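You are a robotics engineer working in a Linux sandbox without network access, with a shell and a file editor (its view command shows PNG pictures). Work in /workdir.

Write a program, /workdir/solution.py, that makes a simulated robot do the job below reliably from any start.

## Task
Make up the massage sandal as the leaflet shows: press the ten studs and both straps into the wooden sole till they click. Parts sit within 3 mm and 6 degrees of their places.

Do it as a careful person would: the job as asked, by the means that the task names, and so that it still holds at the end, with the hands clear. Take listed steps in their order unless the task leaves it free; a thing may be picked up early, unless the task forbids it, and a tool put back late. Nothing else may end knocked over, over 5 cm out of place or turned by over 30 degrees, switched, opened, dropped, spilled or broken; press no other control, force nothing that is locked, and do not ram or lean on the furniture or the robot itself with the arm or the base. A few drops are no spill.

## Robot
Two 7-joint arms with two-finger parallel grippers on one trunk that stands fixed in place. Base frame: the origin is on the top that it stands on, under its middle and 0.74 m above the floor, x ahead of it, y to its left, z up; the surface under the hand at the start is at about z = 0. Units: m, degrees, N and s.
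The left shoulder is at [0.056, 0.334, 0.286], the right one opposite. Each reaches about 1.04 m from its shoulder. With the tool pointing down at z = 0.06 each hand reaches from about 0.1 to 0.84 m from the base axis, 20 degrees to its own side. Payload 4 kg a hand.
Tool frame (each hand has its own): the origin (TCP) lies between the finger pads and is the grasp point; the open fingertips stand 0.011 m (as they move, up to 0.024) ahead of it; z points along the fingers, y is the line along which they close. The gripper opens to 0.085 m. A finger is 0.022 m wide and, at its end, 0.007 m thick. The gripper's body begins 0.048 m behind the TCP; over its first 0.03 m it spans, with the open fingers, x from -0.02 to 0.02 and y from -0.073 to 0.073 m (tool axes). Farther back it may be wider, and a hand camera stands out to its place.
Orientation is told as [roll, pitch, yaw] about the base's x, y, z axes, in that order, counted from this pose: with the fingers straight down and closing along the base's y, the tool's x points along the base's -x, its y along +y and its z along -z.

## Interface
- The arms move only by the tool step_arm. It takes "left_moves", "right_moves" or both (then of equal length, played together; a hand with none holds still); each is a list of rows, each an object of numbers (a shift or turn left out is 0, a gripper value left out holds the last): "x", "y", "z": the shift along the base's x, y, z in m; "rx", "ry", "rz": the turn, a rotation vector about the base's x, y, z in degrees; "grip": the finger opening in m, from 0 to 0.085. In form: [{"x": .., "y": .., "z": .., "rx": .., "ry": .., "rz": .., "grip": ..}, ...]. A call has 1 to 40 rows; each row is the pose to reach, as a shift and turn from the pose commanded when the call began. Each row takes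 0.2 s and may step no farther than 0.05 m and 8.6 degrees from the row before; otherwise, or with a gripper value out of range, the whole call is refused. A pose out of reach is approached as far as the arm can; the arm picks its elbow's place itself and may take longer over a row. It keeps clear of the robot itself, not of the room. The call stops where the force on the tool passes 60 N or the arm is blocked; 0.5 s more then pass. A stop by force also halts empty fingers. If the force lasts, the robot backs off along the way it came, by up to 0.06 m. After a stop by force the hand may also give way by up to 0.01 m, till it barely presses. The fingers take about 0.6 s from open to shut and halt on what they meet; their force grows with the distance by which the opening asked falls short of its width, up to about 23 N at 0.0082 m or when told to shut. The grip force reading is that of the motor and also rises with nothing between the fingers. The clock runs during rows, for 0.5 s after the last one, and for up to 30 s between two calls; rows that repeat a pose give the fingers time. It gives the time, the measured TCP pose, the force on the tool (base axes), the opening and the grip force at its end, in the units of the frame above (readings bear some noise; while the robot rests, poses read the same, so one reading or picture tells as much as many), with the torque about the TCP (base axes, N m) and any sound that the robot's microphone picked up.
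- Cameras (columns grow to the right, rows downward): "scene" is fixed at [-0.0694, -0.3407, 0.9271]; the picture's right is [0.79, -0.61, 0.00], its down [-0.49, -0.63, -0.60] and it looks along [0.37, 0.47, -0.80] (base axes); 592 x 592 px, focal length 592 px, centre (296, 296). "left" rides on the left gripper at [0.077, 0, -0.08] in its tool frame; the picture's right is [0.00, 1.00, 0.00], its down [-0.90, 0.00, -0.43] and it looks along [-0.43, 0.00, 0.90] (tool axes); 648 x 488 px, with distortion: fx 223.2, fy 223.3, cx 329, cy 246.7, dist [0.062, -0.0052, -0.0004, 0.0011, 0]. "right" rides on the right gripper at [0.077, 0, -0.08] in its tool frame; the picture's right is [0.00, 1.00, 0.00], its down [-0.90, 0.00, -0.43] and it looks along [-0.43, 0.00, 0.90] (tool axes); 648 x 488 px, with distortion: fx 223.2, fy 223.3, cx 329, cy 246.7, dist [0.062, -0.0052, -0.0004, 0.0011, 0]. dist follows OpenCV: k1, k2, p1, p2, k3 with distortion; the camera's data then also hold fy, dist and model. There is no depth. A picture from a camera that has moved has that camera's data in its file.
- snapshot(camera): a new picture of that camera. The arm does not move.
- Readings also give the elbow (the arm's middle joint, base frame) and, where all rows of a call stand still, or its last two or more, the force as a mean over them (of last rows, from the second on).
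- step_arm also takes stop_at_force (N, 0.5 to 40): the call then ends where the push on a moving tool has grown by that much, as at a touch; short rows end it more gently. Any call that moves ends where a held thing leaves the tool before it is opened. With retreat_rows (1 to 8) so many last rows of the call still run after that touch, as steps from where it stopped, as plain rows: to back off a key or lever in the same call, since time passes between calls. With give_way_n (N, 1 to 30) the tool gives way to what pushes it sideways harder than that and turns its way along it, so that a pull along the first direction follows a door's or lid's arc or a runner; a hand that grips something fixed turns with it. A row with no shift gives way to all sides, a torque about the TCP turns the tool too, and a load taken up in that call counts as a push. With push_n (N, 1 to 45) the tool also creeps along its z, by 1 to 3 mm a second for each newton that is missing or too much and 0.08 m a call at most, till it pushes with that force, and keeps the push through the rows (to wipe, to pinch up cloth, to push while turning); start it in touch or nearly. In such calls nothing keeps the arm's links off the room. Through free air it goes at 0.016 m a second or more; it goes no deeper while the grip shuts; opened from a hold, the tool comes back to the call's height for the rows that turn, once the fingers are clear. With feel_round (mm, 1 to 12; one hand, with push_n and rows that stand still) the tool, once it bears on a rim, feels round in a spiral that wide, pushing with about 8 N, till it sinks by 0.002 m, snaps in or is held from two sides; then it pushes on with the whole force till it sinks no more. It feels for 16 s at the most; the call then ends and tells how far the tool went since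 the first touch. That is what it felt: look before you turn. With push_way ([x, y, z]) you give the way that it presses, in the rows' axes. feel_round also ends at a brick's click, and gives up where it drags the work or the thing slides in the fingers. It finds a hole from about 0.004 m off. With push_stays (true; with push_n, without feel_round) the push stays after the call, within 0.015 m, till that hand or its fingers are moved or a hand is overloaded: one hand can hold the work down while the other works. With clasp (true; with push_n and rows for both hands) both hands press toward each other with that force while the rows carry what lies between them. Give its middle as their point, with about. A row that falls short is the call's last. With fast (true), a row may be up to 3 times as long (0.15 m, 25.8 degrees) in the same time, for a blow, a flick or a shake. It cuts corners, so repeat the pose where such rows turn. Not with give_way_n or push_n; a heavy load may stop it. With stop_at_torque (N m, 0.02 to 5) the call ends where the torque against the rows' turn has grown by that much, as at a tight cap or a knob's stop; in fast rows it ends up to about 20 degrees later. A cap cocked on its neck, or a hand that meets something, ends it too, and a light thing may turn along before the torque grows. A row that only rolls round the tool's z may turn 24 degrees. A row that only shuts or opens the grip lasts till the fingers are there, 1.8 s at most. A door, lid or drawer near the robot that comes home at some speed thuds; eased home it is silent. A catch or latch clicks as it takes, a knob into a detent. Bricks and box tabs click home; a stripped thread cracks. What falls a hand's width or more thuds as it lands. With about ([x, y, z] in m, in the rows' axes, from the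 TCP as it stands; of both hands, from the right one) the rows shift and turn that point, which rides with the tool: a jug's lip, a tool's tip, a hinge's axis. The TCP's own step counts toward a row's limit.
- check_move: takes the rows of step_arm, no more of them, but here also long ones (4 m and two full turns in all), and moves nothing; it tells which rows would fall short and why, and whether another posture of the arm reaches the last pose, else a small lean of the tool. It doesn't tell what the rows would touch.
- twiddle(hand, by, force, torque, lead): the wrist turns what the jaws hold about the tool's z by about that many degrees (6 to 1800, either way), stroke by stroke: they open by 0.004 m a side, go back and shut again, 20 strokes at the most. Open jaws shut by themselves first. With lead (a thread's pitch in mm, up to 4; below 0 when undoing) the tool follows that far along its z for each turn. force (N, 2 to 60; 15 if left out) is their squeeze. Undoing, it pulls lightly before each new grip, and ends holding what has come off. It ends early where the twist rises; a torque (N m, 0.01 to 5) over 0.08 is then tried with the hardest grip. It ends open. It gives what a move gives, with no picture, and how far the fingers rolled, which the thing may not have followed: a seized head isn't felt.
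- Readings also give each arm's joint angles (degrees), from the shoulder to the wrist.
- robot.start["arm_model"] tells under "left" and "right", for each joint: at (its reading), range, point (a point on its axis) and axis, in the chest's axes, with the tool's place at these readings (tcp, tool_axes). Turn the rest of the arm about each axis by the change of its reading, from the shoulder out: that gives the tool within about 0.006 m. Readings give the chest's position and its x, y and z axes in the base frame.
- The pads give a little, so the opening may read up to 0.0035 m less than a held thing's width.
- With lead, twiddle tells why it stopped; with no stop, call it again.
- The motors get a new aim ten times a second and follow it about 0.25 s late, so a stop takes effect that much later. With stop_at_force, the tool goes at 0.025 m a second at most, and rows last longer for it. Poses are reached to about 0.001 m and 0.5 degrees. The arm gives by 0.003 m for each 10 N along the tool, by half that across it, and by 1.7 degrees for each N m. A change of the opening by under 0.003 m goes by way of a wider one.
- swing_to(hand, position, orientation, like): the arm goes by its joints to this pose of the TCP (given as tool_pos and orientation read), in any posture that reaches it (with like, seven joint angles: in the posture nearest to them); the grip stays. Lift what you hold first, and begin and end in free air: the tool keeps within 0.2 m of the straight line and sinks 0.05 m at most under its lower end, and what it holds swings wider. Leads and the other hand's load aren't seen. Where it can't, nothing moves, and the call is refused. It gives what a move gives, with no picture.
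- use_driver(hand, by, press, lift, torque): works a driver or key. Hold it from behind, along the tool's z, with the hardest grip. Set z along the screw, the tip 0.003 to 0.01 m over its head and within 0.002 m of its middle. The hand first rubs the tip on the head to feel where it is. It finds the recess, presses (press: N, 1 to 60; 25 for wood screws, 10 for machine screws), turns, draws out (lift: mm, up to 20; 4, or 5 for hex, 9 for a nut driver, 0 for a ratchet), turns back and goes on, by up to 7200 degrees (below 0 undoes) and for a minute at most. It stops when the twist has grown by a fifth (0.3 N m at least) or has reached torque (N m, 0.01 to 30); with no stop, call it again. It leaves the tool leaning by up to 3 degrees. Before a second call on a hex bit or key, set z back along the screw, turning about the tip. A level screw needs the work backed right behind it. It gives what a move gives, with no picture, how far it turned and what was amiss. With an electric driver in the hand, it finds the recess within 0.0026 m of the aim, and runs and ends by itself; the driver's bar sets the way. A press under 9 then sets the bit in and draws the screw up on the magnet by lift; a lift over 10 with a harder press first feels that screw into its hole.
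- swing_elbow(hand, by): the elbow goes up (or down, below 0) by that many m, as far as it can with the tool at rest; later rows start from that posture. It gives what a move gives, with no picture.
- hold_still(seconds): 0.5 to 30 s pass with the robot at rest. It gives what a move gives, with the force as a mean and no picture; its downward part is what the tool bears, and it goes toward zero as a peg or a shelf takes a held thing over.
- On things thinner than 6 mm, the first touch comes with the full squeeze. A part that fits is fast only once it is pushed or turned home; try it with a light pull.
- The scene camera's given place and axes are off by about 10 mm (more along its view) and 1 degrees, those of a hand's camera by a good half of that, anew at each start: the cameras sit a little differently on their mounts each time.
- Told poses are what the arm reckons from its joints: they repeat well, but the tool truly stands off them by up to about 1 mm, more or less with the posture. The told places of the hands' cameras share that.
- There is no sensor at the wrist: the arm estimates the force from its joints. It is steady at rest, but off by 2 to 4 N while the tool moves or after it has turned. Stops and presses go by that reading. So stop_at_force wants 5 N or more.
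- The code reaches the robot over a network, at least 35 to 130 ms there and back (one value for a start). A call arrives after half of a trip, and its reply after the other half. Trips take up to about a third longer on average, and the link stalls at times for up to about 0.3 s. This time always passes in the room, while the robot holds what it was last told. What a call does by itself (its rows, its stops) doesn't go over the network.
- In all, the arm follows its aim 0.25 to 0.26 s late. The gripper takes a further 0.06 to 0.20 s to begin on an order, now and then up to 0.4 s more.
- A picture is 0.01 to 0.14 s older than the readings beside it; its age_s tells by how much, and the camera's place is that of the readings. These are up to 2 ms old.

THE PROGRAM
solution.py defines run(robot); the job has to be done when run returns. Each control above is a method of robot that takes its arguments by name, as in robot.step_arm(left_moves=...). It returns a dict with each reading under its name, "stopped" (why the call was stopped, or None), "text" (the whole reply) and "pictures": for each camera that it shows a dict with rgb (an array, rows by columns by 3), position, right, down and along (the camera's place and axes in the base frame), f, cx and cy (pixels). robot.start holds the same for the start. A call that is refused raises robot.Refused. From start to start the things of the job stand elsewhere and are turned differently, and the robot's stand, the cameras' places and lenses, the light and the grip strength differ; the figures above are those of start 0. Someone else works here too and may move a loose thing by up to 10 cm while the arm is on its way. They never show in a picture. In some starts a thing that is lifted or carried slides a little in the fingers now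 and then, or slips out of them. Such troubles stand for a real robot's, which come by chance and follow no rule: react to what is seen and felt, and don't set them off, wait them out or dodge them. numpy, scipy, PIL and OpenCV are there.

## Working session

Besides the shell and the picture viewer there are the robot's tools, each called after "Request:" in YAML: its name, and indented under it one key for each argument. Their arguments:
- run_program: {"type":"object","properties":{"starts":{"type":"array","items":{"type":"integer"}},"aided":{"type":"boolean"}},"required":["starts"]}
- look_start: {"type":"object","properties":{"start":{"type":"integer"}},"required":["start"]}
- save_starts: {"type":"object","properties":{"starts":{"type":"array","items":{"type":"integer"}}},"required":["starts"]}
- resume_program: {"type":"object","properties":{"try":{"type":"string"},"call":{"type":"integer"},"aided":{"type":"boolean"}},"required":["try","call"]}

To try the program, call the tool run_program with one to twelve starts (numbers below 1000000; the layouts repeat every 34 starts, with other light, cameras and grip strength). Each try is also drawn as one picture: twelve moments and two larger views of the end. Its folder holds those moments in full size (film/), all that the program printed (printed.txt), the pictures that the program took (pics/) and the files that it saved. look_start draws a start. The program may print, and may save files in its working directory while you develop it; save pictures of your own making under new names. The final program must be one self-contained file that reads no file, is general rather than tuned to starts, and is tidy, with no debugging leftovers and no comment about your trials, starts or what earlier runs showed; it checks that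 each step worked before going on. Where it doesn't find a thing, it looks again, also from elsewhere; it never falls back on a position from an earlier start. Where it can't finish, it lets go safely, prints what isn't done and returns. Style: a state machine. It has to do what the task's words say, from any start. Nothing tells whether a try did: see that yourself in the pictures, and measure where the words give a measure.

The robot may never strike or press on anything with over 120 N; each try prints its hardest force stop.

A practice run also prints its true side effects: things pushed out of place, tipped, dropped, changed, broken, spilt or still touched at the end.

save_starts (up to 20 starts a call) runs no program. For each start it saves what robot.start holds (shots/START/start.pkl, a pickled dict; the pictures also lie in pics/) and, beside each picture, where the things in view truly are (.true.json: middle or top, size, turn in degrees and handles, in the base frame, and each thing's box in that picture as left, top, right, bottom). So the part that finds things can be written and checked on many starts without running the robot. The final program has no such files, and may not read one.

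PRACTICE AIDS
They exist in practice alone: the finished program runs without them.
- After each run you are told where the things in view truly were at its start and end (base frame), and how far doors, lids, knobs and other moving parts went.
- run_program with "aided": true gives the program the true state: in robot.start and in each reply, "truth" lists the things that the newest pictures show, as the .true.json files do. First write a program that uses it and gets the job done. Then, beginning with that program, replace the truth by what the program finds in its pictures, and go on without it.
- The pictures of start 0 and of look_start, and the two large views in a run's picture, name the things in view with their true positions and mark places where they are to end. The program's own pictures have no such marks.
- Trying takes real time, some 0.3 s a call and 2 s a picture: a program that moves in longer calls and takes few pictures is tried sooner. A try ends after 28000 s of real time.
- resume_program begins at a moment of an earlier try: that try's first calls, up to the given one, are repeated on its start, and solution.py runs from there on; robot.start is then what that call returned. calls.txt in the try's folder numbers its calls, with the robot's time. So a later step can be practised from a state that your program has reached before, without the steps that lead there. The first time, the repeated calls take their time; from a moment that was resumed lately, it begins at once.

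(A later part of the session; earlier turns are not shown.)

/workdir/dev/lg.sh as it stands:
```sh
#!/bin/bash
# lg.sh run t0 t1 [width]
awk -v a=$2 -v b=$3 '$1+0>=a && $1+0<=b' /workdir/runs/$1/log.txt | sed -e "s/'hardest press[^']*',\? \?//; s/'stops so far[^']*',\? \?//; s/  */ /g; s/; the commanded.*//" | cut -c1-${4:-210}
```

Request:
run_program:
  starts: [114,115,116,117,118,119,120,121,122,123,124,125]

```text
start 114: the program ran to its end; ended at 830 s after 369 calls; force stops 0; side effects: none; picture: runs/027_start114/film.png
truly, at the start (base frame, m): wooden sole middle [0.318, 0.18, 0.014], turned -90.0 degrees; red massage stud middle [0.229, 0.132, 0.012], turned 38.0 degrees; blue massage stud middle [0.308, 0.573, 0.012], turned -13.0 degrees; blue massage stud middle [0.153, 0.025, 0.012], turned -135.0 degrees; yellow massage stud middle [0.239, 0.235, 0.014], turned 57.0 degrees; yellow massage stud middle [0.19, 0.174, 0.014], turned -97.0 degrees; red massage stud middle [0.426, 0.487, 0.012], turned 78.0 degrees; red massage stud middle [0.311, 0.356, 0.02], turned 23.0 degrees; blue massage stud middle [0.371, -0.213, 0.012], turned 137.0 degrees; yellow massage stud middle [0.438, -0.168, 0.007], turned 85.0 degrees; blue massage stud middle [0.224, 0.194, 0.012], turned -66.0 degrees; brown instep strap middle [0.102, 0.471, 0.035], turned 139.0 degrees; black toe strap middle [0.193, -0.122, 0.028], turned 167.0 degrees; sandal parts board middle [0.334, -0.082, 0.009], turned -94.0 degrees; sandal leaflet middle [0.593, 0.089, 0.133], turned -95.0 degrees; sandal parts board middle [0.323, 0.455, 0.009], turned -90.0 degrees
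truly, at the end (base frame, m): wooden sole middle [0.318, 0.181, 0.014], turned -90.0 degrees; red massage stud middle [0.297, 0.142, 0.03], turned 37.0 degrees; blue massage stud middle [0.305, 0.079, 0.03], turned -56.0 degrees; yellow massage stud middle [0.313, 0.221, 0.032], turned -41.0 degrees; yellow massage stud middle [0.313, 0.181, 0.032], turned 155.0 degrees; red massage stud middle [0.339, 0.143, 0.03], turned 130.0 degrees; red massage stud middle [0.317, 0.287, 0.03], turned -3.0 degrees; blue massage stud middle [0.3, 0.252, 0.03], turned 95.0 degrees; yellow massage stud middle [0.339, 0.074, 0.032], turned 45.0 degrees; blue massage stud middle [0.334, 0.253, 0.03], turned 55.0 degrees; brown instep strap middle [0.313, 0.181, 0.053], turned 90.0 degrees; black toe strap middle [0.32, 0.112, 0.046], turned -90.0 degrees; sandal parts board middle [0.323, 0.455, 0.009], turned -90.0 degrees
830 The sandal is made up.
rss 250 MB cpu 70

start 115: the program ran to its end; ended at 1654 s after 796 calls; force stops 0; side effects: none; picture: runs/027_start115/film.png
truly, at the start (base frame, m): wooden sole middle [0.318, 0.18, 0.014], turned -90.0 degrees; red massage stud middle [0.432, 0.074, 0.012], turned -81.0 degrees; blue massage stud middle [0.428, 0.265, 0.012], turned -17.0 degrees; blue massage stud middle [0.494, -0.058, 0.012], turned -161.0 degrees; yellow massage stud middle [0.218, 0.168, 0.014], turned -153.0 degrees; yellow massage stud middle [0.209, -0.072, 0.014], turned 108.0 degrees; red massage stud middle [0.398, 0.338, 0.012], turned 24.0 degrees; red massage stud middle [0.434, 0.159, 0.012], turned 36.0 degrees; blue massage stud middle [0.143, 0.042, 0.012], turned 50.0 degrees; yellow massage stud middle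 [0.168, -0.087, 0.014], turned -15.0 degrees; blue massage stud middle [0.225, 0.59, 0.012], turned -173.0 degrees; brown instep strap middle [0.155, 0.312, 0.035], turned -22.0 degrees; black toe strap middle [0.346, -0.173, 0.036], turned -89.0 degrees; upturned shoe middle [0.478, -0.33, 0.08], turned -90.0 degrees; sandal leaflet middle [0.606, 0.247, 0.133], turned -97.0 degrees; sandal parts board middle [0.345, -0.115, 0.009], turned -89.0 degrees
truly, at the end (base frame, m): wooden sole middle [0.317, 0.181, 0.014], turned -90.0 degrees; red massage stud middle [0.337, 0.143, 0.03], turned -41.0 degrees; blue massage stud middle [0.303, 0.079, 0.03], turned -162.0 degrees; yellow massage stud middle [0.312, 0.181, 0.032], turned 140.0 degrees; yellow massage stud middle [0.337, 0.074, 0.032], turned 84.0 degrees; red massage stud middle [0.316, 0.287, 0.03], turned 44.0 degrees; red massage stud middle [0.295, 0.143, 0.03], turned 19.0 degrees; blue massage stud middle [0.333, 0.253, 0.03], turned -46.0 degrees; yellow massage stud middle [0.312, 0.221, 0.032], turned 46.0 degrees; blue massage stud middle [0.299, 0.253, 0.03], turned 0.0 degrees; brown instep strap middle [0.312, 0.181, 0.053], turned -90.0 degrees; black toe strap middle [0.318, 0.112, 0.046], turned -89.0 degrees; sandal parts board middle [0.323, 0.455, 0.009], turned -90.0 degrees
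720 INSPECT: the right arm did not get through: it fell short
982 SET_DOWN: the right arm did not get through: stopped in row 20 (right hand): the held thing left the tool; the
1166 SET_DOWN: the left arm did not get through: stopped in row 17 (left hand): the held thing left the tool; the c
1654 The sandal is made up.
rss 241 MB cpu 226

start 116: the program ran to its end; ended at 989 s after 450 calls; force stops 0; side effects: none; picture: runs/027_start116/film.png
truly, at the start (base frame, m): wooden sole middle [0.319, 0.147, 0.014], turned -87.0 degrees; red massage stud middle [0.208, -0.324, 0.012], turned -77.0 degrees; blue massage stud middle [0.209, 0.05, 0.012], turned 179.0 degrees; blue massage stud middle [0.426, -0.154, 0.012], turned -50.0 degrees; yellow massage stud middle [0.222, 0.565, 0.014], turned 180.0 degrees; yellow massage stud middle [0.392, -0.023, 0.014], turned -94.0 degrees; red massage stud middle [0.202, 0.349, 0.012], turned 67.0 degrees; red massage stud middle [0.444, 0.338, 0.012], turned -4.0 degrees; blue massage stud middle [0.164, -0.02, 0.012], turned 25.0 degrees; yellow massage stud middle [0.225, -0.016, 0.014], turned -24.0 degrees; blue massage stud middle [0.46, 0.405, 0.012], turned -27.0 degrees; brown instep strap middle [0.323, 0.463, 0.043], turned -90.0 degrees; black toe strap middle [0.163, -0.188, 0.028], turned 26.0 degrees; sandal parts board middle [0.323, -0.145, 0.009], turned -90.0 degrees; sandal leaflet middle [0.582, 0.117, 0.133], turned -89.0 degrees; upturned shoe middle [0.478, -0.38, 0.08], turned -90.0 degrees
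truly, at the end (base frame, m): wooden sole middle [0.32, 0.147, 0.014], turned -88.0 degrees; red massage stud middle [0.299, 0.108, 0.03], turned -14.0 degrees; blue massage stud middle [0.333, 0.22, 0.03], turned -144.0 degrees; blue massage stud middle [0.31, 0.045, 0.03], turned -18.0 degrees; yellow massage stud middle [0.344, 0.041, 0.032], turned 125.0 degrees; yellow massage stud middle [0.315, 0.147, 0.032], turned 59.0 degrees; red massage stud middle [0.314, 0.253, 0.03], turned 8.0 degrees; red massage stud middle [0.341, 0.11, 0.03], turned 162.0 degrees; blue massage stud middle [0.299, 0.218, 0.03], turned 25.0 degrees; yellow massage stud middle [0.313, 0.187, 0.032], turned 110.0 degrees; brown instep strap middle [0.315, 0.147, 0.053], turned -88.0 degrees; black toe strap middle [0.324, 0.078, 0.046], turned -88.0 degrees; cream tray middle [0.183, 0.885, 0.018], turned -90.0 degrees
192 PICK: the red part is not in the fingers as it should be
989 The sandal is made up.
rss 247 MB cpu 112

start 117: the program ran to its end; ended at 1096 s after 535 calls; force stops 0; side effects: none; picture: runs/027_start117/film.png
truly, at the start (base frame, m): wooden sole middle [0.318, 0.18, 0.014], turned -90.0 degrees; red massage stud middle [0.402, 0.202, 0.012], turned 122.0 degrees; blue massage stud middle [0.486, 0.577, 0.012], turned 82.0 degrees; blue massage stud middle [0.406, -0.223, 0.012], turned 155.0 degrees; yellow massage stud middle [0.174, 0.282, 0.014], turned 144.0 degrees; yellow massage stud middle [0.471, -0.158, 0.014], turned -70.0 degrees; red massage stud middle [0.224, 0.606, 0.012], turned -71.0 degrees; red massage stud middle [0.455, 0.461, 0.012], turned 76.0 degrees; blue massage stud middle [0.255, -0.204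, 0.012], turned -112.0 degrees; yellow massage stud middle [0.429, -0.093, 0.007], turned 90.0 degrees; blue massage stud middle [0.212, 0.273, 0.012], turned 131.0 degrees; brown instep strap middle [0.13, 0.484, 0.035], turned -137.0 degrees; black toe strap middle [0.155, 0.059, 0.028], turned 119.0 degrees; sandal parts board middle [0.323, -0.095, 0.009], turned -90.0 degrees; sandal leaflet middle [0.592, 0.232, 0.133], turned -87.0 degrees; sandal parts board middle [0.323, 0.455, 0.009], turned -90.0 degrees
truly, at the end (base frame, m): wooden sole middle [0.317, 0.182, 0.014], turned -90.0 degrees; red massage stud middle [0.295, 0.144, 0.03], turned 130.0 degrees; blue massage stud middle [0.318, 0.113, 0.03], turned -128.0 degrees; blue massage stud middle [0.302, 0.08, 0.03], turned 158.0 degrees; yellow massage stud middle [0.312, 0.222, 0.032], turned 86.0 degrees; yellow massage stud middle [0.312, 0.182, 0.032], turned -67.0 degrees; red massage stud middle [0.317, 0.288, 0.03], turned -139.0 degrees; red massage stud middle [0.337, 0.144, 0.03], turned 131.0 degrees; blue massage stud middle [0.3, 0.254, 0.03], turned -172.0 degrees; yellow massage stud middle [0.336, 0.075, 0.032], turned 110.0 degrees; blue massage stud middle [0.334, 0.254, 0.03], turned 59.0 degrees; brown instep strap middle [0.312, 0.182, 0.053], turned 90.0 degrees; black toe strap middle [0.318, 0.113, 0.046], turned 90.0 degrees; sandal parts board middle [0.323, 0.455, 0.009], turned -90.0 degrees
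529 PICK: the blue part is not in the fingers as it should be
1096 The sandal is made up.
rss 247 MB cpu 104

start 118: the program ran to its end; ended at 1060 s after 491 calls; force stops 0; side effects: none; picture: runs/027_start118/film.png
truly, at the start (base frame, m): wooden sole middle [0.309, 0.176, 0.014], turned -90.0 degrees; red massage stud middle [0.418, -0.005, 0.019], turned 140.0 degrees; blue massage stud middle [0.194, 0.405, 0.012], turned -155.0 degrees; blue massage stud middle [0.228, -0.149, 0.02], turned 112.0 degrees; yellow massage stud middle [0.424, 0.52, 0.014], turned 35.0 degrees; yellow massage stud middle [0.526, -0.059, 0.014], turned 96.0 degrees; red massage stud middle [0.295, 0.59, 0.012], turned 69.0 degrees; red massage stud middle [0.209, 0.207, 0.012], turned 157.0 degrees; blue massage stud middle [0.194, -0.137, 0.012], turned 9.0 degrees; yellow massage stud middle [0.399, 0.059, 0.014], turned -98.0 degrees; blue massage stud middle [0.207, 0.338, 0.012], turned -104.0 degrees; brown instep strap middle [0.174, 0.51, 0.018], turned 117.0 degrees; black toe strap middle [0.384, -0.192, 0.028], turned 113.0 degrees; sandal parts board middle [0.323, -0.095, 0.009], turned -90.0 degrees; sandal leaflet middle [0.57, 0.205, 0.133], turned -91.0 degrees; sandal parts board middle [0.323, 0.455, 0.009], turned -90.0 degrees
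truly, at the end (base frame, m): wooden sole middle [0.308, 0.176, 0.014], turned -91.0 degrees; red massage stud middle [0.286, 0.138, 0.03], turned 178.0 degrees; blue massage stud middle [0.291, 0.248, 0.03], turned 177.0 degrees; blue massage stud middle [0.293, 0.074, 0.03], turned -138.0 degrees; yellow massage stud middle [0.303, 0.216, 0.032], turned -43.0 degrees; yellow massage stud middle [0.327, 0.068, 0.032], turned 1.0 degrees; red massage stud middle [0.328, 0.137, 0.03], turned -15.0 degrees; red massage stud middle [0.308, 0.282, 0.03], turned -82.0 degrees; yellow massage stud middle [0.303, 0.176, 0.032], turned -162.0 degrees; blue massage stud middle [0.325, 0.247, 0.03], turned 156.0 degrees; brown instep strap middle [0.303, 0.176, 0.053], turned 89.0 degrees; black toe strap middle [0.308, 0.107, 0.046], turned 89.0 degrees; cream tray middle [0.183, 0.935, 0.018], turned -90.0 degrees; sandal parts board middle [0.323, 0.455, 0.009], turned -90.0 degrees
395 CARRY: the left arm did not get through: stopped in row 18 (left hand): the held thing left the tool; the comm
1060 The sandal is made up.
rss 245 MB cpu 98

start 119: the program ran to its end; ended at 721 s after 342 calls; force stops 0; side effects: none; picture: runs/027_start119/film.png
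truly, at the start (base frame, m): wooden sole middle [0.318, 0.18, 0.014], turned -90.0 degrees; red massage stud middle [0.129, 0.128, 0.012], turned -19.0 degrees; blue massage stud middle [0.479, 0.408, 0.012], turned -77.0 degrees; blue massage stud middle [0.233, 0.244, 0.012], turned 103.0 degrees; yellow massage stud middle [0.222, 0.378, 0.014], turned 32.0 degrees; yellow massage stud middle [0.399, 0.159, 0.014], turned -75.0 degrees; red massage stud middle [0.337, 0.607, 0.012], turned 87.0 degrees; red massage stud middle [0.222, 0.497, 0.012], turned -99.0 degrees; blue massage stud middle [0.423, -0.084, 0.02], turned 63.0 degrees; yellow massage stud middle [0.397, 0.215, 0.014], turned 158.0 degrees; blue massage stud middle [0.439, 0.173, 0.012], turned -7.0 degrees; brown instep strap middle [0.435, 0.29, 0.035], turned -24.0 degrees; black toe strap middle [0.336, -0.224, 0.013], turned 108.0 degrees; sandal parts board middle [0.323, 0.455, 0.009], turned -90.0 degrees; sandal parts board middle [0.323, -0.095, 0.009], turned -102.0 degrees; sandal leaflet middle [0.601, 0.14, 0.133], turned -91.0 degrees
truly, at the end (base frame, m): wooden sole middle [0.317, 0.181, 0.014], turned -90.0 degrees; red massage stud middle [0.316, 0.287, 0.03], turned 5.0 degrees; blue massage stud middle [0.303, 0.079, 0.03], turned 27.0 degrees; blue massage stud middle [0.333, 0.253, 0.03], turned -31.0 degrees; yellow massage stud middle [0.337, 0.074, 0.032], turned -121.0 degrees; red massage stud middle [0.337, 0.143, 0.03], turned 76.0 degrees; red massage stud middle [0.295, 0.143, 0.03], turned -117.0 degrees; blue massage stud middle [0.299, 0.253, 0.03], turned 109.0 degrees; yellow massage stud middle [0.312, 0.181, 0.032], turned 180.0 degrees; blue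 massage stud middle [0.318, 0.112, 0.03], turned 104.0 degrees; brown instep strap middle [0.312, 0.181, 0.053], turned 90.0 degrees; black toe strap middle [0.318, 0.112, 0.046], turned 90.0 degrees; cream tray middle [0.183, 0.935, 0.018], turned -90.0 degrees; sandal parts board middle [0.323, 0.455, 0.009], turned -90.0 degrees
720 The sandal is made up.
rss 242 MB cpu 68

start 120: the program ran to its end; ended at 2102 s after 990 calls; force stops 0; side effects: none; picture: runs/027_start120/film.png
truly, at the start (base frame, m): wooden sole middle [0.324, 0.196, 0.014], turned -90.0 degrees; red massage stud middle [0.469, -0.158, 0.012], turned 7.0 degrees; blue massage stud middle [0.23, 0.363, 0.02], turned 112.0 degrees; blue massage stud middle [0.192, -0.148, 0.012], turned 151.0 degrees; yellow massage stud middle [0.238, 0.093, 0.014], turned -131.0 degrees; yellow massage stud middle [0.445, -0.054, 0.014], turned 78.0 degrees; red massage stud middle [0.197, 0.52, 0.012], turned 142.0 degrees; red massage stud middle [0.235, 0.259, 0.012], turned 18.0 degrees; blue massage stud middle [0.407, 0.249, 0.012], turned -152.0 degrees; yellow massage stud middle [0.206, 0.014, 0.014], turned 129.0 degrees; blue massage stud middle [0.196, 0.472, 0.012], turned 53.0 degrees; brown instep strap middle [0.331, 0.64, 0.035], turned 126.0 degrees; black toe strap middle [0.463, -0.219, 0.028], turned 88.0 degrees; sandal parts board middle [0.323, -0.095, 0.009], turned -90.0 degrees; sandal parts board middle [0.323, 0.455, 0.009], turned -90.0 degrees; sandal leaflet middle [0.589, 0.082, 0.133], turned -92.0 degrees
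truly, at the end (base frame, m): wooden sole middle [0.321, 0.198, 0.014], turned -90.0 degrees; red massage stud middle [0.341, 0.16, 0.03], turned -32.0 degrees; blue massage stud middle [0.303, 0.27, 0.03], turned 114.0 degrees; blue massage stud middle [0.337, 0.27, 0.03], turned -139.0 degrees; yellow massage stud middle [0.341, 0.091, 0.032], turned -68.0 degrees; red massage stud middle [0.299, 0.16, 0.03], turned 88.0 degrees; red massage stud middle [0.321, 0.304, 0.03], turned -38.0 degrees; yellow massage stud middle [0.316, 0.198, 0.032], turned -152.0 degrees; blue massage stud middle [0.307, 0.096, 0.03], turned -22.0 degrees; brown instep strap middle [0.316, 0.198, 0.053], turned 90.0 degrees; black toe strap middle [0.322, 0.129, 0.046], turned -90.0 degrees; sandal parts board middle [0.323, 0.455, 0.009], turned -90.0 degrees
387 PICK: the blue part is not in the fingers as it should be
847 PICK: the hand did not come away freely: stopped in row 5 (left hand): the held thing left the tool; the comma
1003 INSERT: something is in the way above the sole
1479 PICK: the brown part is not in the fingers as it should be
1642 APPROACH: the left arm did not get through: it fell short
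1771 SET_DOWN: the left arm did not get through: stopped in row 21 (left hand): the held thing left the tool; the c
2102 The sandal is made up.
rss 246 MB cpu 262

start 121: the program ran to its end; ended at 665 s after 297 calls; force stops 0; side effects: none; picture: runs/027_start121/film.png
truly, at the start (base frame, m): wooden sole middle [0.33, 0.172, 0.014], turned -93.0 degrees; red massage stud middle [0.19, 0.105, 0.012], turned 61.0 degrees; blue massage stud middle [0.206, 0.442, 0.012], turned -150.0 degrees; blue massage stud middle [0.203, -0.112, 0.012], turned 175.0 degrees; yellow massage stud middle [0.426, 0.356, 0.014], turned -10.0 degrees; yellow massage stud middle [0.422, 0.15, 0.014], turned -150.0 degrees; red massage stud middle [0.18, 0.6, 0.012], turned -63.0 degrees; red massage stud middle [0.168, 0.462, 0.012], turned -169.0 degrees; blue massage stud middle [0.443, -0.088, 0.012], turned -15.0 degrees; yellow massage stud middle [0.201, -0.05, 0.014], turned -80.0 degrees; blue massage stud middle [0.215, 0.241, 0.012], turned 29.0 degrees; brown instep strap middle [0.494, 0.424, 0.035], turned 160.0 degrees; black toe strap middle [0.374, -0.219, 0.028], turned 98.0 degrees; sandal parts board middle [0.323, -0.095, 0.009], turned -90.0 degrees; sandal leaflet middle [0.605, 0.146, 0.133], turned -89.0 degrees; sandal parts board middle [0.323, 0.455, 0.009], turned -90.0 degrees
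truly, at the end (base frame, m): wooden sole middle [0.331, 0.172, 0.014], turned -93.0 degrees; red massage stud middle [0.307, 0.135, 0.03], turned 53.0 degrees; blue massage stud middle [0.328, 0.103, 0.03], turned -86.0 degrees; blue massage stud middle [0.316, 0.245, 0.03], turned -170.0 degrees; yellow massage stud middle [0.326, 0.172, 0.032], turned -66.0 degrees; yellow massage stud middle [0.345, 0.064, 0.032], turned -123.0 degrees; red massage stud middle [0.349, 0.133, 0.03], turned -76.0 degrees; red massage stud middle [0.335, 0.278, 0.03], turned 171.0 degrees; blue massage stud middle [0.312, 0.071, 0.03], turned 36.0 degrees; yellow massage stud middle [0.327, 0.212, 0.032], turned -19.0 degrees; blue massage stud middle [0.35, 0.243, 0.03], turned -32.0 degrees; brown instep strap middle [0.326, 0.172, 0.053], turned -93.0 degrees; black toe strap middle [0.328, 0.103, 0.046], turned -93.0 degrees; cream tray middle [0.183, 0.935, 0.018], turned -90.0 degrees; sandal parts board middle [0.323, 0.455, 0.009], turned -90.0 degrees
664 The sandal is made up.
rss 212 MB cpu 55

start 122: the program ran to its end; ended at 624 s after 290 calls; force stops 0; side effects: none; picture: runs/027_start122/film.png
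truly, at the start (base frame, m): wooden sole middle [0.318, 0.18, 0.014], turned -90.0 degrees; red massage stud middle [0.448, -0.058, 0.012], turned 94.0 degrees; blue massage stud middle [0.391, 0.272, 0.012], turned -1.0 degrees; blue massage stud middle [0.191, -0.124, 0.012], turned 161.0 degrees; yellow massage stud middle [0.453, 0.332, 0.014], turned 130.0 degrees; yellow massage stud middle [0.455, 0.153, 0.014], turned 23.0 degrees; red massage stud middle [0.43, 0.291, 0.012], turned -179.0 degrees; red massage stud middle [0.401, 0.234, 0.012], turned 163.0 degrees; blue massage stud middle [0.312, -0.237, 0.012], turned 128.0 degrees; yellow massage stud middle [0.236, 0.009, 0.014], turned -171.0 degrees; blue massage stud middle [0.233, 0.196, 0.012], turned 162.0 degrees; brown instep strap middle [0.203, 0.31, 0.035], turned -136.0 degrees; black toe strap middle [0.323, -0.153, 0.036], turned -90.0 degrees; sandal parts board middle [0.323, -0.095, 0.009], turned -90.0 degrees; sandal leaflet middle [0.609, 0.145, 0.133], turned -86.0 degrees; upturned shoe middle [0.478, -0.33, 0.08], turned -90.0 degrees
truly, at the end (base frame, m): wooden sole middle [0.317, 0.182, 0.014], turned -90.0 degrees; red massage stud middle [0.338, 0.144, 0.03], turned 131.0 degrees; blue massage stud middle [0.304, 0.08, 0.03], turned 64.0 degrees; blue massage stud middle [0.333, 0.254, 0.03], turned -141.0 degrees; yellow massage stud middle [0.312, 0.182, 0.032], turned 5.0 degrees; yellow massage stud middle [0.338, 0.075, 0.032], turned 78.0 degrees; red massage stud middle [0.296, 0.144, 0.03], turned 155.0 degrees; red massage stud middle [0.316, 0.288, 0.03], turned -154.0 degrees; yellow massage stud middle [0.312, 0.222, 0.032], turned 167.0 degrees;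 blue massage stud middle [0.299, 0.254, 0.03], turned 177.0 degrees; brown instep strap middle [0.312, 0.182, 0.053], turned -90.0 degrees; black toe strap middle [0.319, 0.113, 0.046], turned -90.0 degrees; sandal parts board middle [0.354, 0.495, 0.009], turned -86.0 degrees
624 The sandal is made up.
rss 211 MB cpu 60

start 123: the program ran to its end; ended at 1179 s after 515 calls; force stops 0; side effects: none; picture: runs/027_start123/film.png
truly, at the start (base frame, m): wooden sole middle [0.306, 0.193, 0.014], turned -87.0 degrees; red massage stud middle [0.21, -0.063, 0.012], turned -42.0 degrees; blue massage stud middle [0.135, -0.051, 0.012], turned -126.0 degrees; yellow massage stud middle [0.14, 0.449, 0.014], turned -98.0 degrees; yellow massage stud middle [0.223, -0.102, 0.014], turned -117.0 degrees; red massage stud middle [0.138, 0.206, 0.012], turned 17.0 degrees; red massage stud middle [0.497, 0.435, 0.012], turned -32.0 degrees; blue massage stud middle [0.196, 0.072, 0.012], turned -167.0 degrees; yellow massage stud middle [0.424, 0.167, 0.014], turned 12.0 degrees; blue massage stud middle [0.175, 0.265, 0.012], turned 149.0 degrees; brown instep strap middle [0.419, 0.538, 0.035], turned 30.0 degrees; black toe strap middle [0.178, -0.26, 0.028], turned 82.0 degrees; sandal parts board middle [0.323, 0.455, 0.009], turned -90.0 degrees; sandal leaflet middle [0.598, 0.138, 0.133], turned -83.0 degrees; upturned shoe middle [0.478, -0.33, 0.08], turned -90.0 degrees; sandal parts board middle [0.355, -0.08, 0.009], turned -86.0 degrees
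truly, at the end (base frame, m): wooden sole middle [0.33, 0.176, 0.014], turned -88.0 degrees; red massage stud middle [0.352, 0.139, 0.03], turned -18.0 degrees; blue massage stud middle [0.309, 0.247, 0.03], turned -38.0 degrees; blue massage stud middle [0.32, 0.073, 0.03], turned -23.0 degrees; yellow massage stud middle [0.325, 0.176, 0.032], turned 119.0 degrees; yellow massage stud middle [0.354, 0.07, 0.032], turned -126.0 degrees; red massage stud middle [0.325, 0.282, 0.03], turned 118.0 degrees; red massage stud middle [0.31, 0.137, 0.03], turned 32.0 degrees; yellow massage stud middle [0.324, 0.216, 0.032], turned -55.0 degrees; blue massage stud middle [0.343, 0.248, 0.03], turned 97.0 degrees; brown instep strap middle [0.325, 0.176, 0.053], turned -87.0 degrees; black toe strap middle [0.334, 0.107, 0.046], turned 92.0 degrees; cream tray middle [0.183, 0.935, 0.018], turned -90.0 degrees; sandal parts board middle [0.323, 0.455, 0.009], turned -90.0 degrees
180 CARRY: the hand cannot get over the part's place
319 CARRY: the left arm did not get through: stopped in row 23 (left hand): the held thing left the tool; the comm
460 CARRY: the red part is not in the fingers as it should be
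1027 INSERT: something is in the way above the sole
1179 The sandal is made up.
rss 250 MB cpu 142

start 124: the program ran to its end; ended at 697 s after 304 calls; force stops 0; side effects: none; picture: runs/027_start124/film.png
truly, at the start (base frame, m): wooden sole middle [0.303, 0.196, 0.014], turned -90.0 degrees; red massage stud middle [0.172, -0.145, 0.012], turned 125.0 degrees; blue massage stud middle [0.221, 0.38, 0.012], turned -26.0 degrees; blue massage stud middle [0.443, 0.063, 0.012], turned 151.0 degrees; yellow massage stud middle [0.487, 0.475, 0.014], turned -32.0 degrees; yellow massage stud middle [0.418, 0.199, 0.014], turned -140.0 degrees; red massage stud middle [0.387, 0.64, 0.012], turned -77.0 degrees; red massage stud middle [0.23, 0.548, 0.02], turned 26.0 degrees; blue massage stud middle [0.18, 0.12, 0.012], turned 38.0 degrees; yellow massage stud middle [0.222, -0.057, 0.014], turned 30.0 degrees; blue massage stud middle [0.427, 0.509, 0.012], turned -57.0 degrees; brown instep strap middle [0.161, 0.456, 0.035], turned 68.0 degrees; black toe strap middle [0.414, -0.192, 0.028], turned 170.0 degrees; sandal parts board middle [0.323, -0.103, 0.009], turned -99.0 degrees; sandal leaflet middle [0.596, 0.125, 0.133], turned -81.0 degrees; sandal parts board middle [0.323, 0.455, 0.009], turned -90.0 degrees
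truly, at the end (base frame, m): wooden sole middle [0.302, 0.196, 0.014], turned -89.0 degrees; red massage stud middle [0.322, 0.158, 0.03], turned 131.0 degrees; blue massage stud middle [0.317, 0.268, 0.03], turned -79.0 degrees; blue massage stud middle [0.304, 0.127, 0.03], turned 43.0 degrees; yellow massage stud middle [0.323, 0.089, 0.032], turned -136.0 degrees; red massage stud middle [0.28, 0.157, 0.03], turned -122.0 degrees; red massage stud middle [0.3, 0.302, 0.03], turned -9.0 degrees; blue massage stud middle [0.283, 0.268, 0.03], turned 89.0 degrees; yellow massage stud middle [0.297, 0.196, 0.032], turned -32.0 degrees; blue massage stud middle [0.289, 0.094, 0.03], turned 9.0 degrees; brown instep strap middle [0.297, 0.196, 0.053], turned 91.0 degrees; black toe strap middle [0.304, 0.127, 0.046], turned 91.0 degrees; cream tray middle [0.183, 0.935, 0.018], turned -90.0 degrees; sandal parts board middle [0.323, 0.455, 0.009], turned -90.0 degrees
696 The sandal is made up.
rss 212 MB cpu 56

start 125: the program ran to its end; ended at 747 s after 324 calls; force stops 0; side effects: none; picture: runs/027_start125/film.png
truly, at the start (base frame, m): wooden sole middle [0.276, 0.132, 0.014], turned -93.0 degrees; red massage stud middle [0.112, -0.112, 0.012], turned 175.0 degrees; blue massage stud middle [0.296, 0.297, 0.012], turned 93.0 degrees; blue massage stud middle [0.431, -0.096, 0.012], turned 12.0 degrees; yellow massage stud middle [0.389, 0.208, 0.014], turned -87.0 degrees; yellow massage stud middle [0.138, -0.236, 0.014], turned -161.0 degrees; red massage stud middle [0.181, 0.221, 0.012], turned -141.0 degrees; blue massage stud middle [0.503, -0.174, 0.012], turned 112.0 degrees; yellow massage stud middle [0.391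, 0.157, 0.014], turned 70.0 degrees; blue massage stud middle [0.406, 0.466, 0.012], turned -69.0 degrees; brown instep strap middle [0.142, 0.491, 0.035], turned -140.0 degrees; black toe strap middle [0.42, -0.252, 0.028], turned -47.0 degrees; sandal leaflet middle [0.547, 0.152, 0.133], turned -96.0 degrees; sandal parts board middle [0.276, -0.136, 0.009], turned -95.0 degrees; sandal parts board middle [0.273, 0.405, 0.009], turned -90.0 degrees; upturned shoe middle [0.428, -0.38, 0.08], turned -90.0 degrees
truly, at the end (base frame, m): wooden sole middle [0.276, 0.132, 0.014], turned -92.0 degrees; red massage stud middle [0.252, 0.094, 0.03], turned 121.0 degrees; blue massage stud middle [0.294, 0.203, 0.03], turned 166.0 degrees; blue massage stud middle [0.26, 0.204, 0.03], turned -41.0 degrees; yellow massage stud middle [0.272, 0.172, 0.032], turned -146.0 degrees; yellow massage stud middle [0.292, 0.024, 0.032], turned 165.0 degrees; red massage stud middle [0.278, 0.238, 0.03], turned 60.0 degrees; red massage stud middle [0.294, 0.093, 0.03], turned 114.0 degrees; yellow massage stud middle [0.271, 0.132, 0.032], turned 106.0 degrees; blue massage stud middle [0.258, 0.03, 0.03], turned 85.0 degrees; brown instep strap middle [0.271, 0.132, 0.053], turned 87.0 degrees; black toe strap middle [0.274, 0.063, 0.046], turned -92.0 degrees
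595 APPROACH: row 2 steps farther than a row can; nothing moved
747 The sandal is made up.
rss 212 MB cpu 82
```

```bash
cd /workdir; for d in runs/027_*; do echo -n "$d $(grep -c 'heard: snap' $d/log.txt) pops $(grep -c 'pop' $d/log.txt); "; done; echo; python dev/dig.py 027 | cut -c1-200
```

```text
runs/027_start114 12 pops 0; runs/027_start115 12 pops 0; runs/027_start116 12 pops 0; runs/027_start117 12 pops 0; runs/027_start118 12 pops 0; runs/027_start119 12 pops 0; runs/027_start120 12 pops 0; runs/027_start121 12 pops 0; runs/027_start122 12 pops 0; runs/027_start123 12 pops 0; runs/027_start124 12 pops 0; runs/027_start125 12 pops 0; 
--- 027_start114
  770.8 inspect #345 F [-2.7, -3.6, -8.2] 
   red:l15 red:r0 red:l0 blu:r0 blu:r0 blu:r0 blu:l0 yel:r0 yel/t90:l90(w14,c28)> yel:r0 yel/t90:l35(w14,c11)> yel:l0 bla:l0 bro:l30
   held max None lik [(0.85, 'app'), (0.87, 'ins'), (0.87, 'ins')]
--- 027_start115
  604.4 set_down #277 F [-1.3, -1.3, -3.0] stopped in row 1 (right hand): the force on the tool changed by as muc
  716.8 inspect #343 F [-12.3, 5.8, 6.1] 
  720.0 !!! INSPECT: the right arm did not get through: it fell short
  846.2 set_down #393 F [-6.4, -0.2, 6.8] 
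  982.9 set_down #466 F [-1.6, -0.2, 1.0] stopped in row 20 (right hand): the held thing left the tool
  982.9 !!! SET_DOWN: the right arm did not get through: stopped in row 20 (right hand): the held thing left the tool; the commanded pose is now the mea
  1166.0 set_down #540 F [3.6, -2.3, -3.6] stopped in row 17 (left hand): the held thing left the tool
  1166.0 !!! SET_DOWN: the left arm did not get through: stopped in row 17 (left hand): the held thing left the tool; the commanded pose is now the meas
   red:l0 red:l0 red:l0 blu:l0 blu:l0 blu:l0 blu:r0 yel:l0 yel:r0 yel:r0 bla:r0 bro:r45(w8,c12)> bro/t90:r60(w5,c15)> bro/t90:r90(w5,c26)> bro/t90:r45(w8,c10)> bro/t90:r90(w5,c26)> bro/t90:r45(w8,c10)
   held max None lik [(0.58, 'app'), (0.7, 'app'), (0.7, 'app')]
--- 027_start116
  192.2 !!! PICK: the red part is not in the fingers as it should be
   red:l30 red:l0 red:r30 red/t180:r150(w20,c45)> red/t180:l150(w20,c36)> red/t90:l90(w20,c27)> red/t90:l43(w20,c12)> red:l0 blu:l0 blu:l0 blu:l0 blu:r0 yel:r0 yel:r0 yel:l0 bla:l0 bro:l0
   held max None lik [(0.82, 'app'), (0.86, 'ins'), (0.87, 'ins')]
--- 027_start117
  529.2 !!! PICK: the blue part is not in the fingers as it should be
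   red:l0 red:l0 red:l0 blu:r0 blu:r15 blu/t180:l135(w16,c32)> blu/t90:l43(w16,c12)> blu:l0 blu:l0 blu/t180:l135(w16,c31)> blu/t90:l43(w16,c12)> blu:l0 yel:l30 yel/t90:r90(w14,c28)> yel:r0 yel/t90:r43
   held max None lik [(0.79, 'app'), (0.8, 'app'), (0.83, 'ins')]
--- 027_start118
  38.6 survey #11 F [-7.4, -6.0, -1.5] 
  294.7 approach #113 F [-8.1, -4.3, -2.4] 
  383.1 approach #153 F [8.2, 5.6, 3.1] 
  395.2 carry #159 F [-6.8, -2.7, -2.3] stopped in row 18 (left hand): the held thing left the tool
  395.2 !!! CARRY: the left arm did not get through: stopped in row 18 (left hand): the held thing left the tool; the commanded pose is now the measured
  538.0 set_down #210 F [-6.1, -6.0, -3.0] 
   red:r0 red:r0 red:l0 blu:l30 blu:l30 blu:l0 blu/t90:l90(w16,c28)> blu/t90:l43(w16,c12)> blu:r0 blu:l0 yel:l0 yel:l0 yel:r15 bla:r0 bro/t90:l45(w8,c11)> bro/t90:l90(w5,c26)> bro/t90:l45(w8,c11)> bro
   held max None lik [(0.73, 'app'), (0.75, 'app'), (0.75, 'app')]
--- 027_start119
  302.4 felt [-0.0026, 0.0009, -0.0094]
   red:l15 red:l15 red:l0 blu:r0 blu:r0 blu:l0 blu:l0 yel:l30 yel:l0 yel:l0 bla/t90:l90(w5,c28)> bla/t90:l45(w8,c12)> bla:l0 bro:l0
   held max None lik [(0.77, 'app'), (0.78, 'app'), (0.82, 'ins')]
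--- 027_start120
  63.3 survey #22 F [7.6, 4.8, 3.5] 
  387.4 !!! PICK: the blue part is not in the fingers as it should be
  717.4 approach #318 F [-9.4, -5.9, -1.6] 
  718.8 approach #319 F [-9.2, -5.0, -1.5] 
  731.9 set_down #324 F [8.2, 4.0, 2.3] 
  847.2 pick #379 F [1.2, 0.7, -1.2] stopped in row 5 (left hand): the held thing left the tool
  847.2 !!! PICK: the hand did not come away freely: stopped in row 5 (left hand): the held thing left the tool; the commanded pose is now the measured 
  1003.1 insert #447 F [-0.5, 0.4, 1.2] stopped in row 3 (left hand): the force on the tool changed by as much
  1003.1 !!! INSERT: something is in the way above the sole
  1479.7 !!! PICK: the brown part is not in the fingers as it should be
  1480.7 recover #705 F [-0.3, 0.1, -1.5] stopped in row 1 (left hand): the held thing left the tool
  1642.0 !!! APPROACH: the left arm did not get through: it fell short
  1771.2 set_down #822 F [-1.0, 5.7, 0.0] stopped in row 21 (left hand): the held thing left the tool
  1771.2 !!! SET_DOWN: the left arm did not get through: stopped in row 21 (left hand): the held thing left the tool; the commanded pose is now the meas
   red:l15 red:l15 red:r0 blu:l0 blu:l15 blu:l15 blu:l0 blu/t90:l43(w16,c13)> blu:l0 yel:l0 yel:l0 yel:r0 bla:r48(w5,c16)> bla:r0 bro:l0 bro/t90:l45(w8,c11)> bro:l0 bro/t90:l90(w5,c26)> bro/t90:l45(w8
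   held max None lik [(0.66, 'app'), (0.67, 'app'), (0.68, 'app')]
--- 027_start121
   red:l30 red:r0 red:l0 blu:r0 blu:l0 blu:l15 blu:r0 yel:l0 yel:l0 yel:l0 bla:l30 bro:l0
   held max None lik [(0.84, 'ins'), (0.84, 'ins'), (0.85, 'app')]
--- 027_start122
  20.0 survey #7 F [-0.2, 6.7, 6.8] 
  147.6 inspect #52 F [-1.8, 6.5, 6.6] 
  174.1 felt [-0.0026, 0.0014, -0.0097]
  300.2 inspect #132 F [1.3, -6.1, -7.9] 
  380.3 carry #164 F [-1.0, 5.7, 6.9] 
  615.2 final_check #286 F [0.9, -6.7, -6.9] 
   red:l0 red:l0 red:r0 blu:l0 blu:r0 blu:l0 blu:l0 yel:l0 yel:l0 yel:l0 bla:r0 bro:l30
   held max None lik [(0.88, 'app'), (0.9, 'app'), (0.9, 'app')]
--- 027_start123
  180.8 !!! CARRY: the hand cannot get over the part's place
  319.4 carry #119 F [-0.4, -3.7, 0.8] stopped in row 23 (left hand): the held thing left the tool
  319.4 !!! CARRY: the left arm did not get through: stopped in row 23 (left hand): the held thing left the tool; the commanded pose is now the measured
  460.4 !!! CARRY: the red part is not in the fingers as it should be
  461.6 recover #180 F [-1.1, -1.3, 0.3] stopped in row 1 (right hand): the held thing left the tool
  1027.3 insert #450 F [-0.1, -3.3, 1.3] stopped in row 3 (left hand): the force on the tool changed by as much
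  1027.3 !!! INSERT: something is in the way above the sole
  1042.2 set_down #459 F [0.2, -1.4, 10.1] 
   red:l30 red:l0 red:l0 red:r0 red/t90:l43(w20,c12)> red:l0 red:l0 blu:l30 blu:l15 blu:r0 blu:r0 yel:l0 yel:l30 yel:r0 bla:l15 bro:l0 bro:l0
   held max None lik [(0.89, 'app'), (0.89, 'app'), (0.9, 'app')]
--- 027_start124
  310.1 felt [-0.0012, 0.0032, -0.0107]
  367.1 inspect #148 F [7.0, 2.2, 6.9] 
  370.1 inspect #149 F [7.6, 3.4, 5.3] 
   red:l15 red:l0 red:l0 blu/t13:l15 blu:r0 blu:l0 blu:l0 yel:l0 yel:r0 yel:l0 bla:r0 bro:l30
   held max None lik [(0.71, 'app'), (0.84, 'ins'), (0.85, 'ins')]
--- 027_start125
  591.0 inspect #263 F [0.1, 9.7, -3.0] 
  595.3 REFUSED step_arm row 2 steps farther than a row can; nothing moved
  595.3 !!! APPROACH: row 2 steps farther than a row can; nothing moved
  596.2 recover #266 F [0.1, 9.1, -3.4] 
  597.0 recover #267 F [0.1, 9.2, -3.5] 
   red:r0 red:r15 red:l0 blu:r0 blu:r0 blu:r0 blu:l0 yel:l0 yel:l0 yel:r30 bla:r0 bro:l30 bro:l30
   held max None lik [(0.81, 'ins'), (0.82, 'ins'), (0.86, 'ins')]
```

```bash
cd /workdir && echo 125; dev/lg.sh 027_start125 572 600 230; echo; echo 115; dev/lg.sh 027_start115 695 722 260; echo; echo 120; dev/lg.sh 027_start120 1620 1644 260
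```

```text
125
 574.2 #257 r 29 [189.7, -729.5, 320.0] err [-1.0, 0.5, 0.7] 0.2 F [-0.3, 0.3, -1.4] gap 34.0 j3 10 
 576.6 #258 l 9 [103.7, 625.1, 105.2] err [-0.2, -0.9, 0.5] 0.2 F [-0.3, -0.1, 0.9] gap 21.6 j3 36 
 576.6 pic 77 left inspect 
 580.4 #260 l 14 [278.2, 529.6, 105.2] err [0.3, -0.1, 0.5] 0.2 F [-0.9, 0.8, -0.5] gap 21.6 j3 9 
 580.4 pic 78 left inspect 
 588.4 #262 l 34 [96.6, 596.9, 105.3] err [-0.1, -0.0, 0.9] 0.3 F [0.9, 5.6, 0.2] gap 21.6 j3 83 
 591.0 #263 l 10 [46.1, 591.8, 105.2] err [0.2, -0.1, 1.0] 0.2 F [0.1, 9.7, -3.0] gap 21.6 j3 96 
 591.0 pic 79 left inspect 
 591.0 likeness 0.93 3 
 591.0 part brown [142.0, 491.9, 35.3] tilt 0 az 0 yaw 129 floor 0.0
 591.0 == make_plan m94 11
 591.0 plan left c4.0 w36/49 a30 lean 30>30 IN cpu 0.0
 591.0 == approach m95 11
 595.3 #265 elbow raised [83.1, 9.9, -10.2] None
 595.3 REFUSED step_arm row 2 steps farther than a row can; nothing moved
 595.3 !!! APPROACH: row 2 steps farther than a row can; nothing moved
 595.3 == recover m96 11
 596.2 #266 l 1 [43.3, 571.2, 95.0] err [3.0, 20.4, 11.2] 4.9 F [0.1, 9.1, -3.4] gap 21.6 j3 26 
 597.0 #267 l 1 [46.3, 591.6, 106.2] err [0.0, -0.1, -0.1] 0.0 F [0.1, 9.2, -3.5] gap 21.6 j3 26 
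 597.0 == survey m97 11

115
 697.4 #324 r 3 [523.2, -65.4, 53.1] err [-0.4, 0.6, -0.5] 0.1 F [-2.9, 0.6, 1.1] gap 6.0 j3 -26 stop_a=10 
 698.2 #325 r 1 [523.2, -65.4, 52.6] err [-0.3, 0.7, 0.3] 0.1 F [-2.8, 0.6, 0.8] gap 6.0 j3 -26 
 698.9 #326 r 1 [523.2, -65.4, 52.1] err [-0.6, 0.5, -0.5] 0.1 F [-2.9, 0.8, 1.4] gap 6.0 j3 -26 
 699.7 #327 r 1 [523.2, -65.4, 51.6] err [-0.5, 0.6, 0.2] 0.1 F [-2.9, 0.9, 1.6] gap 6.0 j3 -26 
 700.4 #328 r 1 [523.2, -65.4, 51.1] err [-0.7, 0.5, -0.5] 0.1 F [-3.8, 1.0, 1.8] gap 6.0 j3 -26 
 701.2 #329 r 1 [523.2, -65.4, 50.6] err [-0.7, 0.6, 0.2] 0.1 F [-3.9, 0.5, 1.9] gap 6.0 j3 -26 
 701.9 #330 r 1 [523.2, -65.4, 50.1] err [-0.4, 0.4, -0.6] 0.1 F [-2.7, 0.4, 1.5] gap 6.0 j3 -26 
 702.7 #331 r 1 [523.2, -65.4, 49.6] err [-0.4, 0.5, 0.2] 0.1 F [-2.5, 0.5, 1.2] gap 6.0 j3 -26 
 703.5 #332 r 1 [523.2, -65.4, 49.1] err [-0.6, 0.6, -0.7] 0.1 F [-2.8, 0.2, 1.3] gap 6.0 j3 -26 
 704.2 #333 r 1 [523.2, -65.4, 48.6] err [-0.6, 0.7, -0.0] 0.1 F [-2.8, 0.1, 1.2] gap 6.0 j3 -26 
 705.0 #334 r 1 [523.2, -65.4, 48.1] err [-0.3, 0.8, 0.3] 0.2 F [-3.0, 0.2, 3.3] gap 6.0 j3 -26 
 705.7 #335 r 1 [523.2, -65.4, 47.6] err [-0.4, 0.8, 0.8] 0.2 F [-2.6, 0.7, 3.6] gap 6.0 j3 -26 
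 706.5 #336 r 1 [523.2, -65.4, 47.1] err [-0.3, 0.8, 1.3] 0.2 F [-3.2, 0.0, 5.9] gap 6.0 j3 -26 
 707.2 #337 r 1 [522.9, -64.6, 48.4] err [-0.1, 0.0, 0.0] 0.1 F [-2.5, 0.5, 1.9] gap 6.0 j3 -26 
 708.2 #338 r 1 [522.9, -64.6, 48.4] err [-0.2, -0.1, -0.2] 0.1 F [-3.0, 0.2, 0.9] gap 22.0 j3 -26 
 709.8 #339 r 5 [522.8, -64.5, 98.4] err [-0.0, 0.6, 0.0] 0.1 F [-1.5, 0.6, 3.3] gap 22.0 j3 -28 
 709.8 == choose m110 11
 709.8 == inspect m111 11
 711.4 #340 elbow raised [12.6, -21.5, -1.0] None
 713.0 #341 r 5 [414.8, -42.1, 87.3] err [-0.6, -0.2, -0.1] 0.4 F [-0.6, 0.6, 1.7] gap 22.0 j3 -3 
 713.0 pic 89 right inspect 
 716.8 #343 r 14 [584.7, 61.3, 87.3] err [-7.8, 6.7, 2.1] 0.5 F [-12.3, 5.8, 6.1] gap 22.4 j3 20 
 720.0 #344 r 13 [414.8, -42.1, 87.3] err [6.8, -6.8, -1.9] 0.4 F [-1.3, 0.4, 2.4] gap 22.0 j3 -1 
 720.0 !!! INSPECT: the right arm did not get through: it fell short
 720.0 == recover m112 11
 720.8 #345 r 1 [421.6, -48.9, 85.4] err [0.4, 0.2, -0.1] 0.1 F [-1.3, -0.5, 2.4] gap 22.0 j3 -1 
 721.5 #346 r 1 [421.6, -48.9, 85.4] err [0.4, 0.2, -0.1] 0.1 F [-1.3, -0.6, 2.6] gap 22.0 j3 -1 

120
1621.1 #767 l 12 [393.5, 594.6, 103.4] err [0.5, -0.3, 0.1] 0.4 F [2.3, 0.8, -0.4] gap 25.3 j3 37 
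1621.1 pic 185 left inspect 
1623.4 #769 elbow raised [8.2, -9.3, -0.1] None
1626.0 #770 l 10 [561.8, 691.8, 103.4] err [-1.0, 0.2, -0.4] 0.5 F [0.8, 0.6, -0.1] gap 25.3 j3 36 
1626.0 pic 186 left inspect 
1626.0 route l [561.8, 691.8, 103.4] -> [489.0, 420.1, 103.4] [[489.0, 420.0, 153.0]] cpu 0.0
1628.0 #772 elbow raised [24.4, -32.7, -5.0] None
1631.0 #773 l 12 [489.0, 420.1, 103.4] err [-1.2, -0.6, -0.2] 0.1 F [0.8, 1.9, 0.7] gap 25.3 j3 39 
1631.0 pic 187 left inspect 
1631.0 likeness 0.92 3 
1631.0 part brown [511.6, 603.3, 18.0] tilt 90 az 117 yaw -153 floor 0.0
1631.0 == make_plan m195 11
1631.0 plan left c11.2 w8/21 a45 lean 45>45 [546.4, 575.1, 28.3] cpu 0.5
1631.0 == approach m196 11
1634.6 #775 elbow raised [8.6, -37.1, -2.4] None
1638.6 #776 l 19 [467.2, 611.0, 87.0] err [1.5, -57.5, -9.7] 27.1 F [3.6, -0.8, -0.4] gap 20.8 j3 83 ['left hand out of reach, approached as far as the arm can: row 15 (row 15: joint 6, 7 at its end (1 is at the s']
1642.0 #777 l 14 [488.6, 419.9, 103.0] err [-0.1, -0.3, 1.0] 0.3 F [1.5, 1.5, 0.3] gap 20.8 j3 84 
1642.0 !!! APPROACH: the left arm did not get through: it fell short
1642.0 == recover m197 11
1642.9 #778 l 1 [488.5, 419.6, 104.0] err [0.1, 0.0, 0.0] 0.1 F [1.6, 2.2, 0.5] gap 20.8 j3 84 
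1643.7 #779 l 1 [488.5, 419.6, 104.0] err [0.1, 0.0, 0.0] 0.1 F [1.5, 2.2, 0.3] gap 20.8 j3 84 
1643.7 == survey m198 11
```

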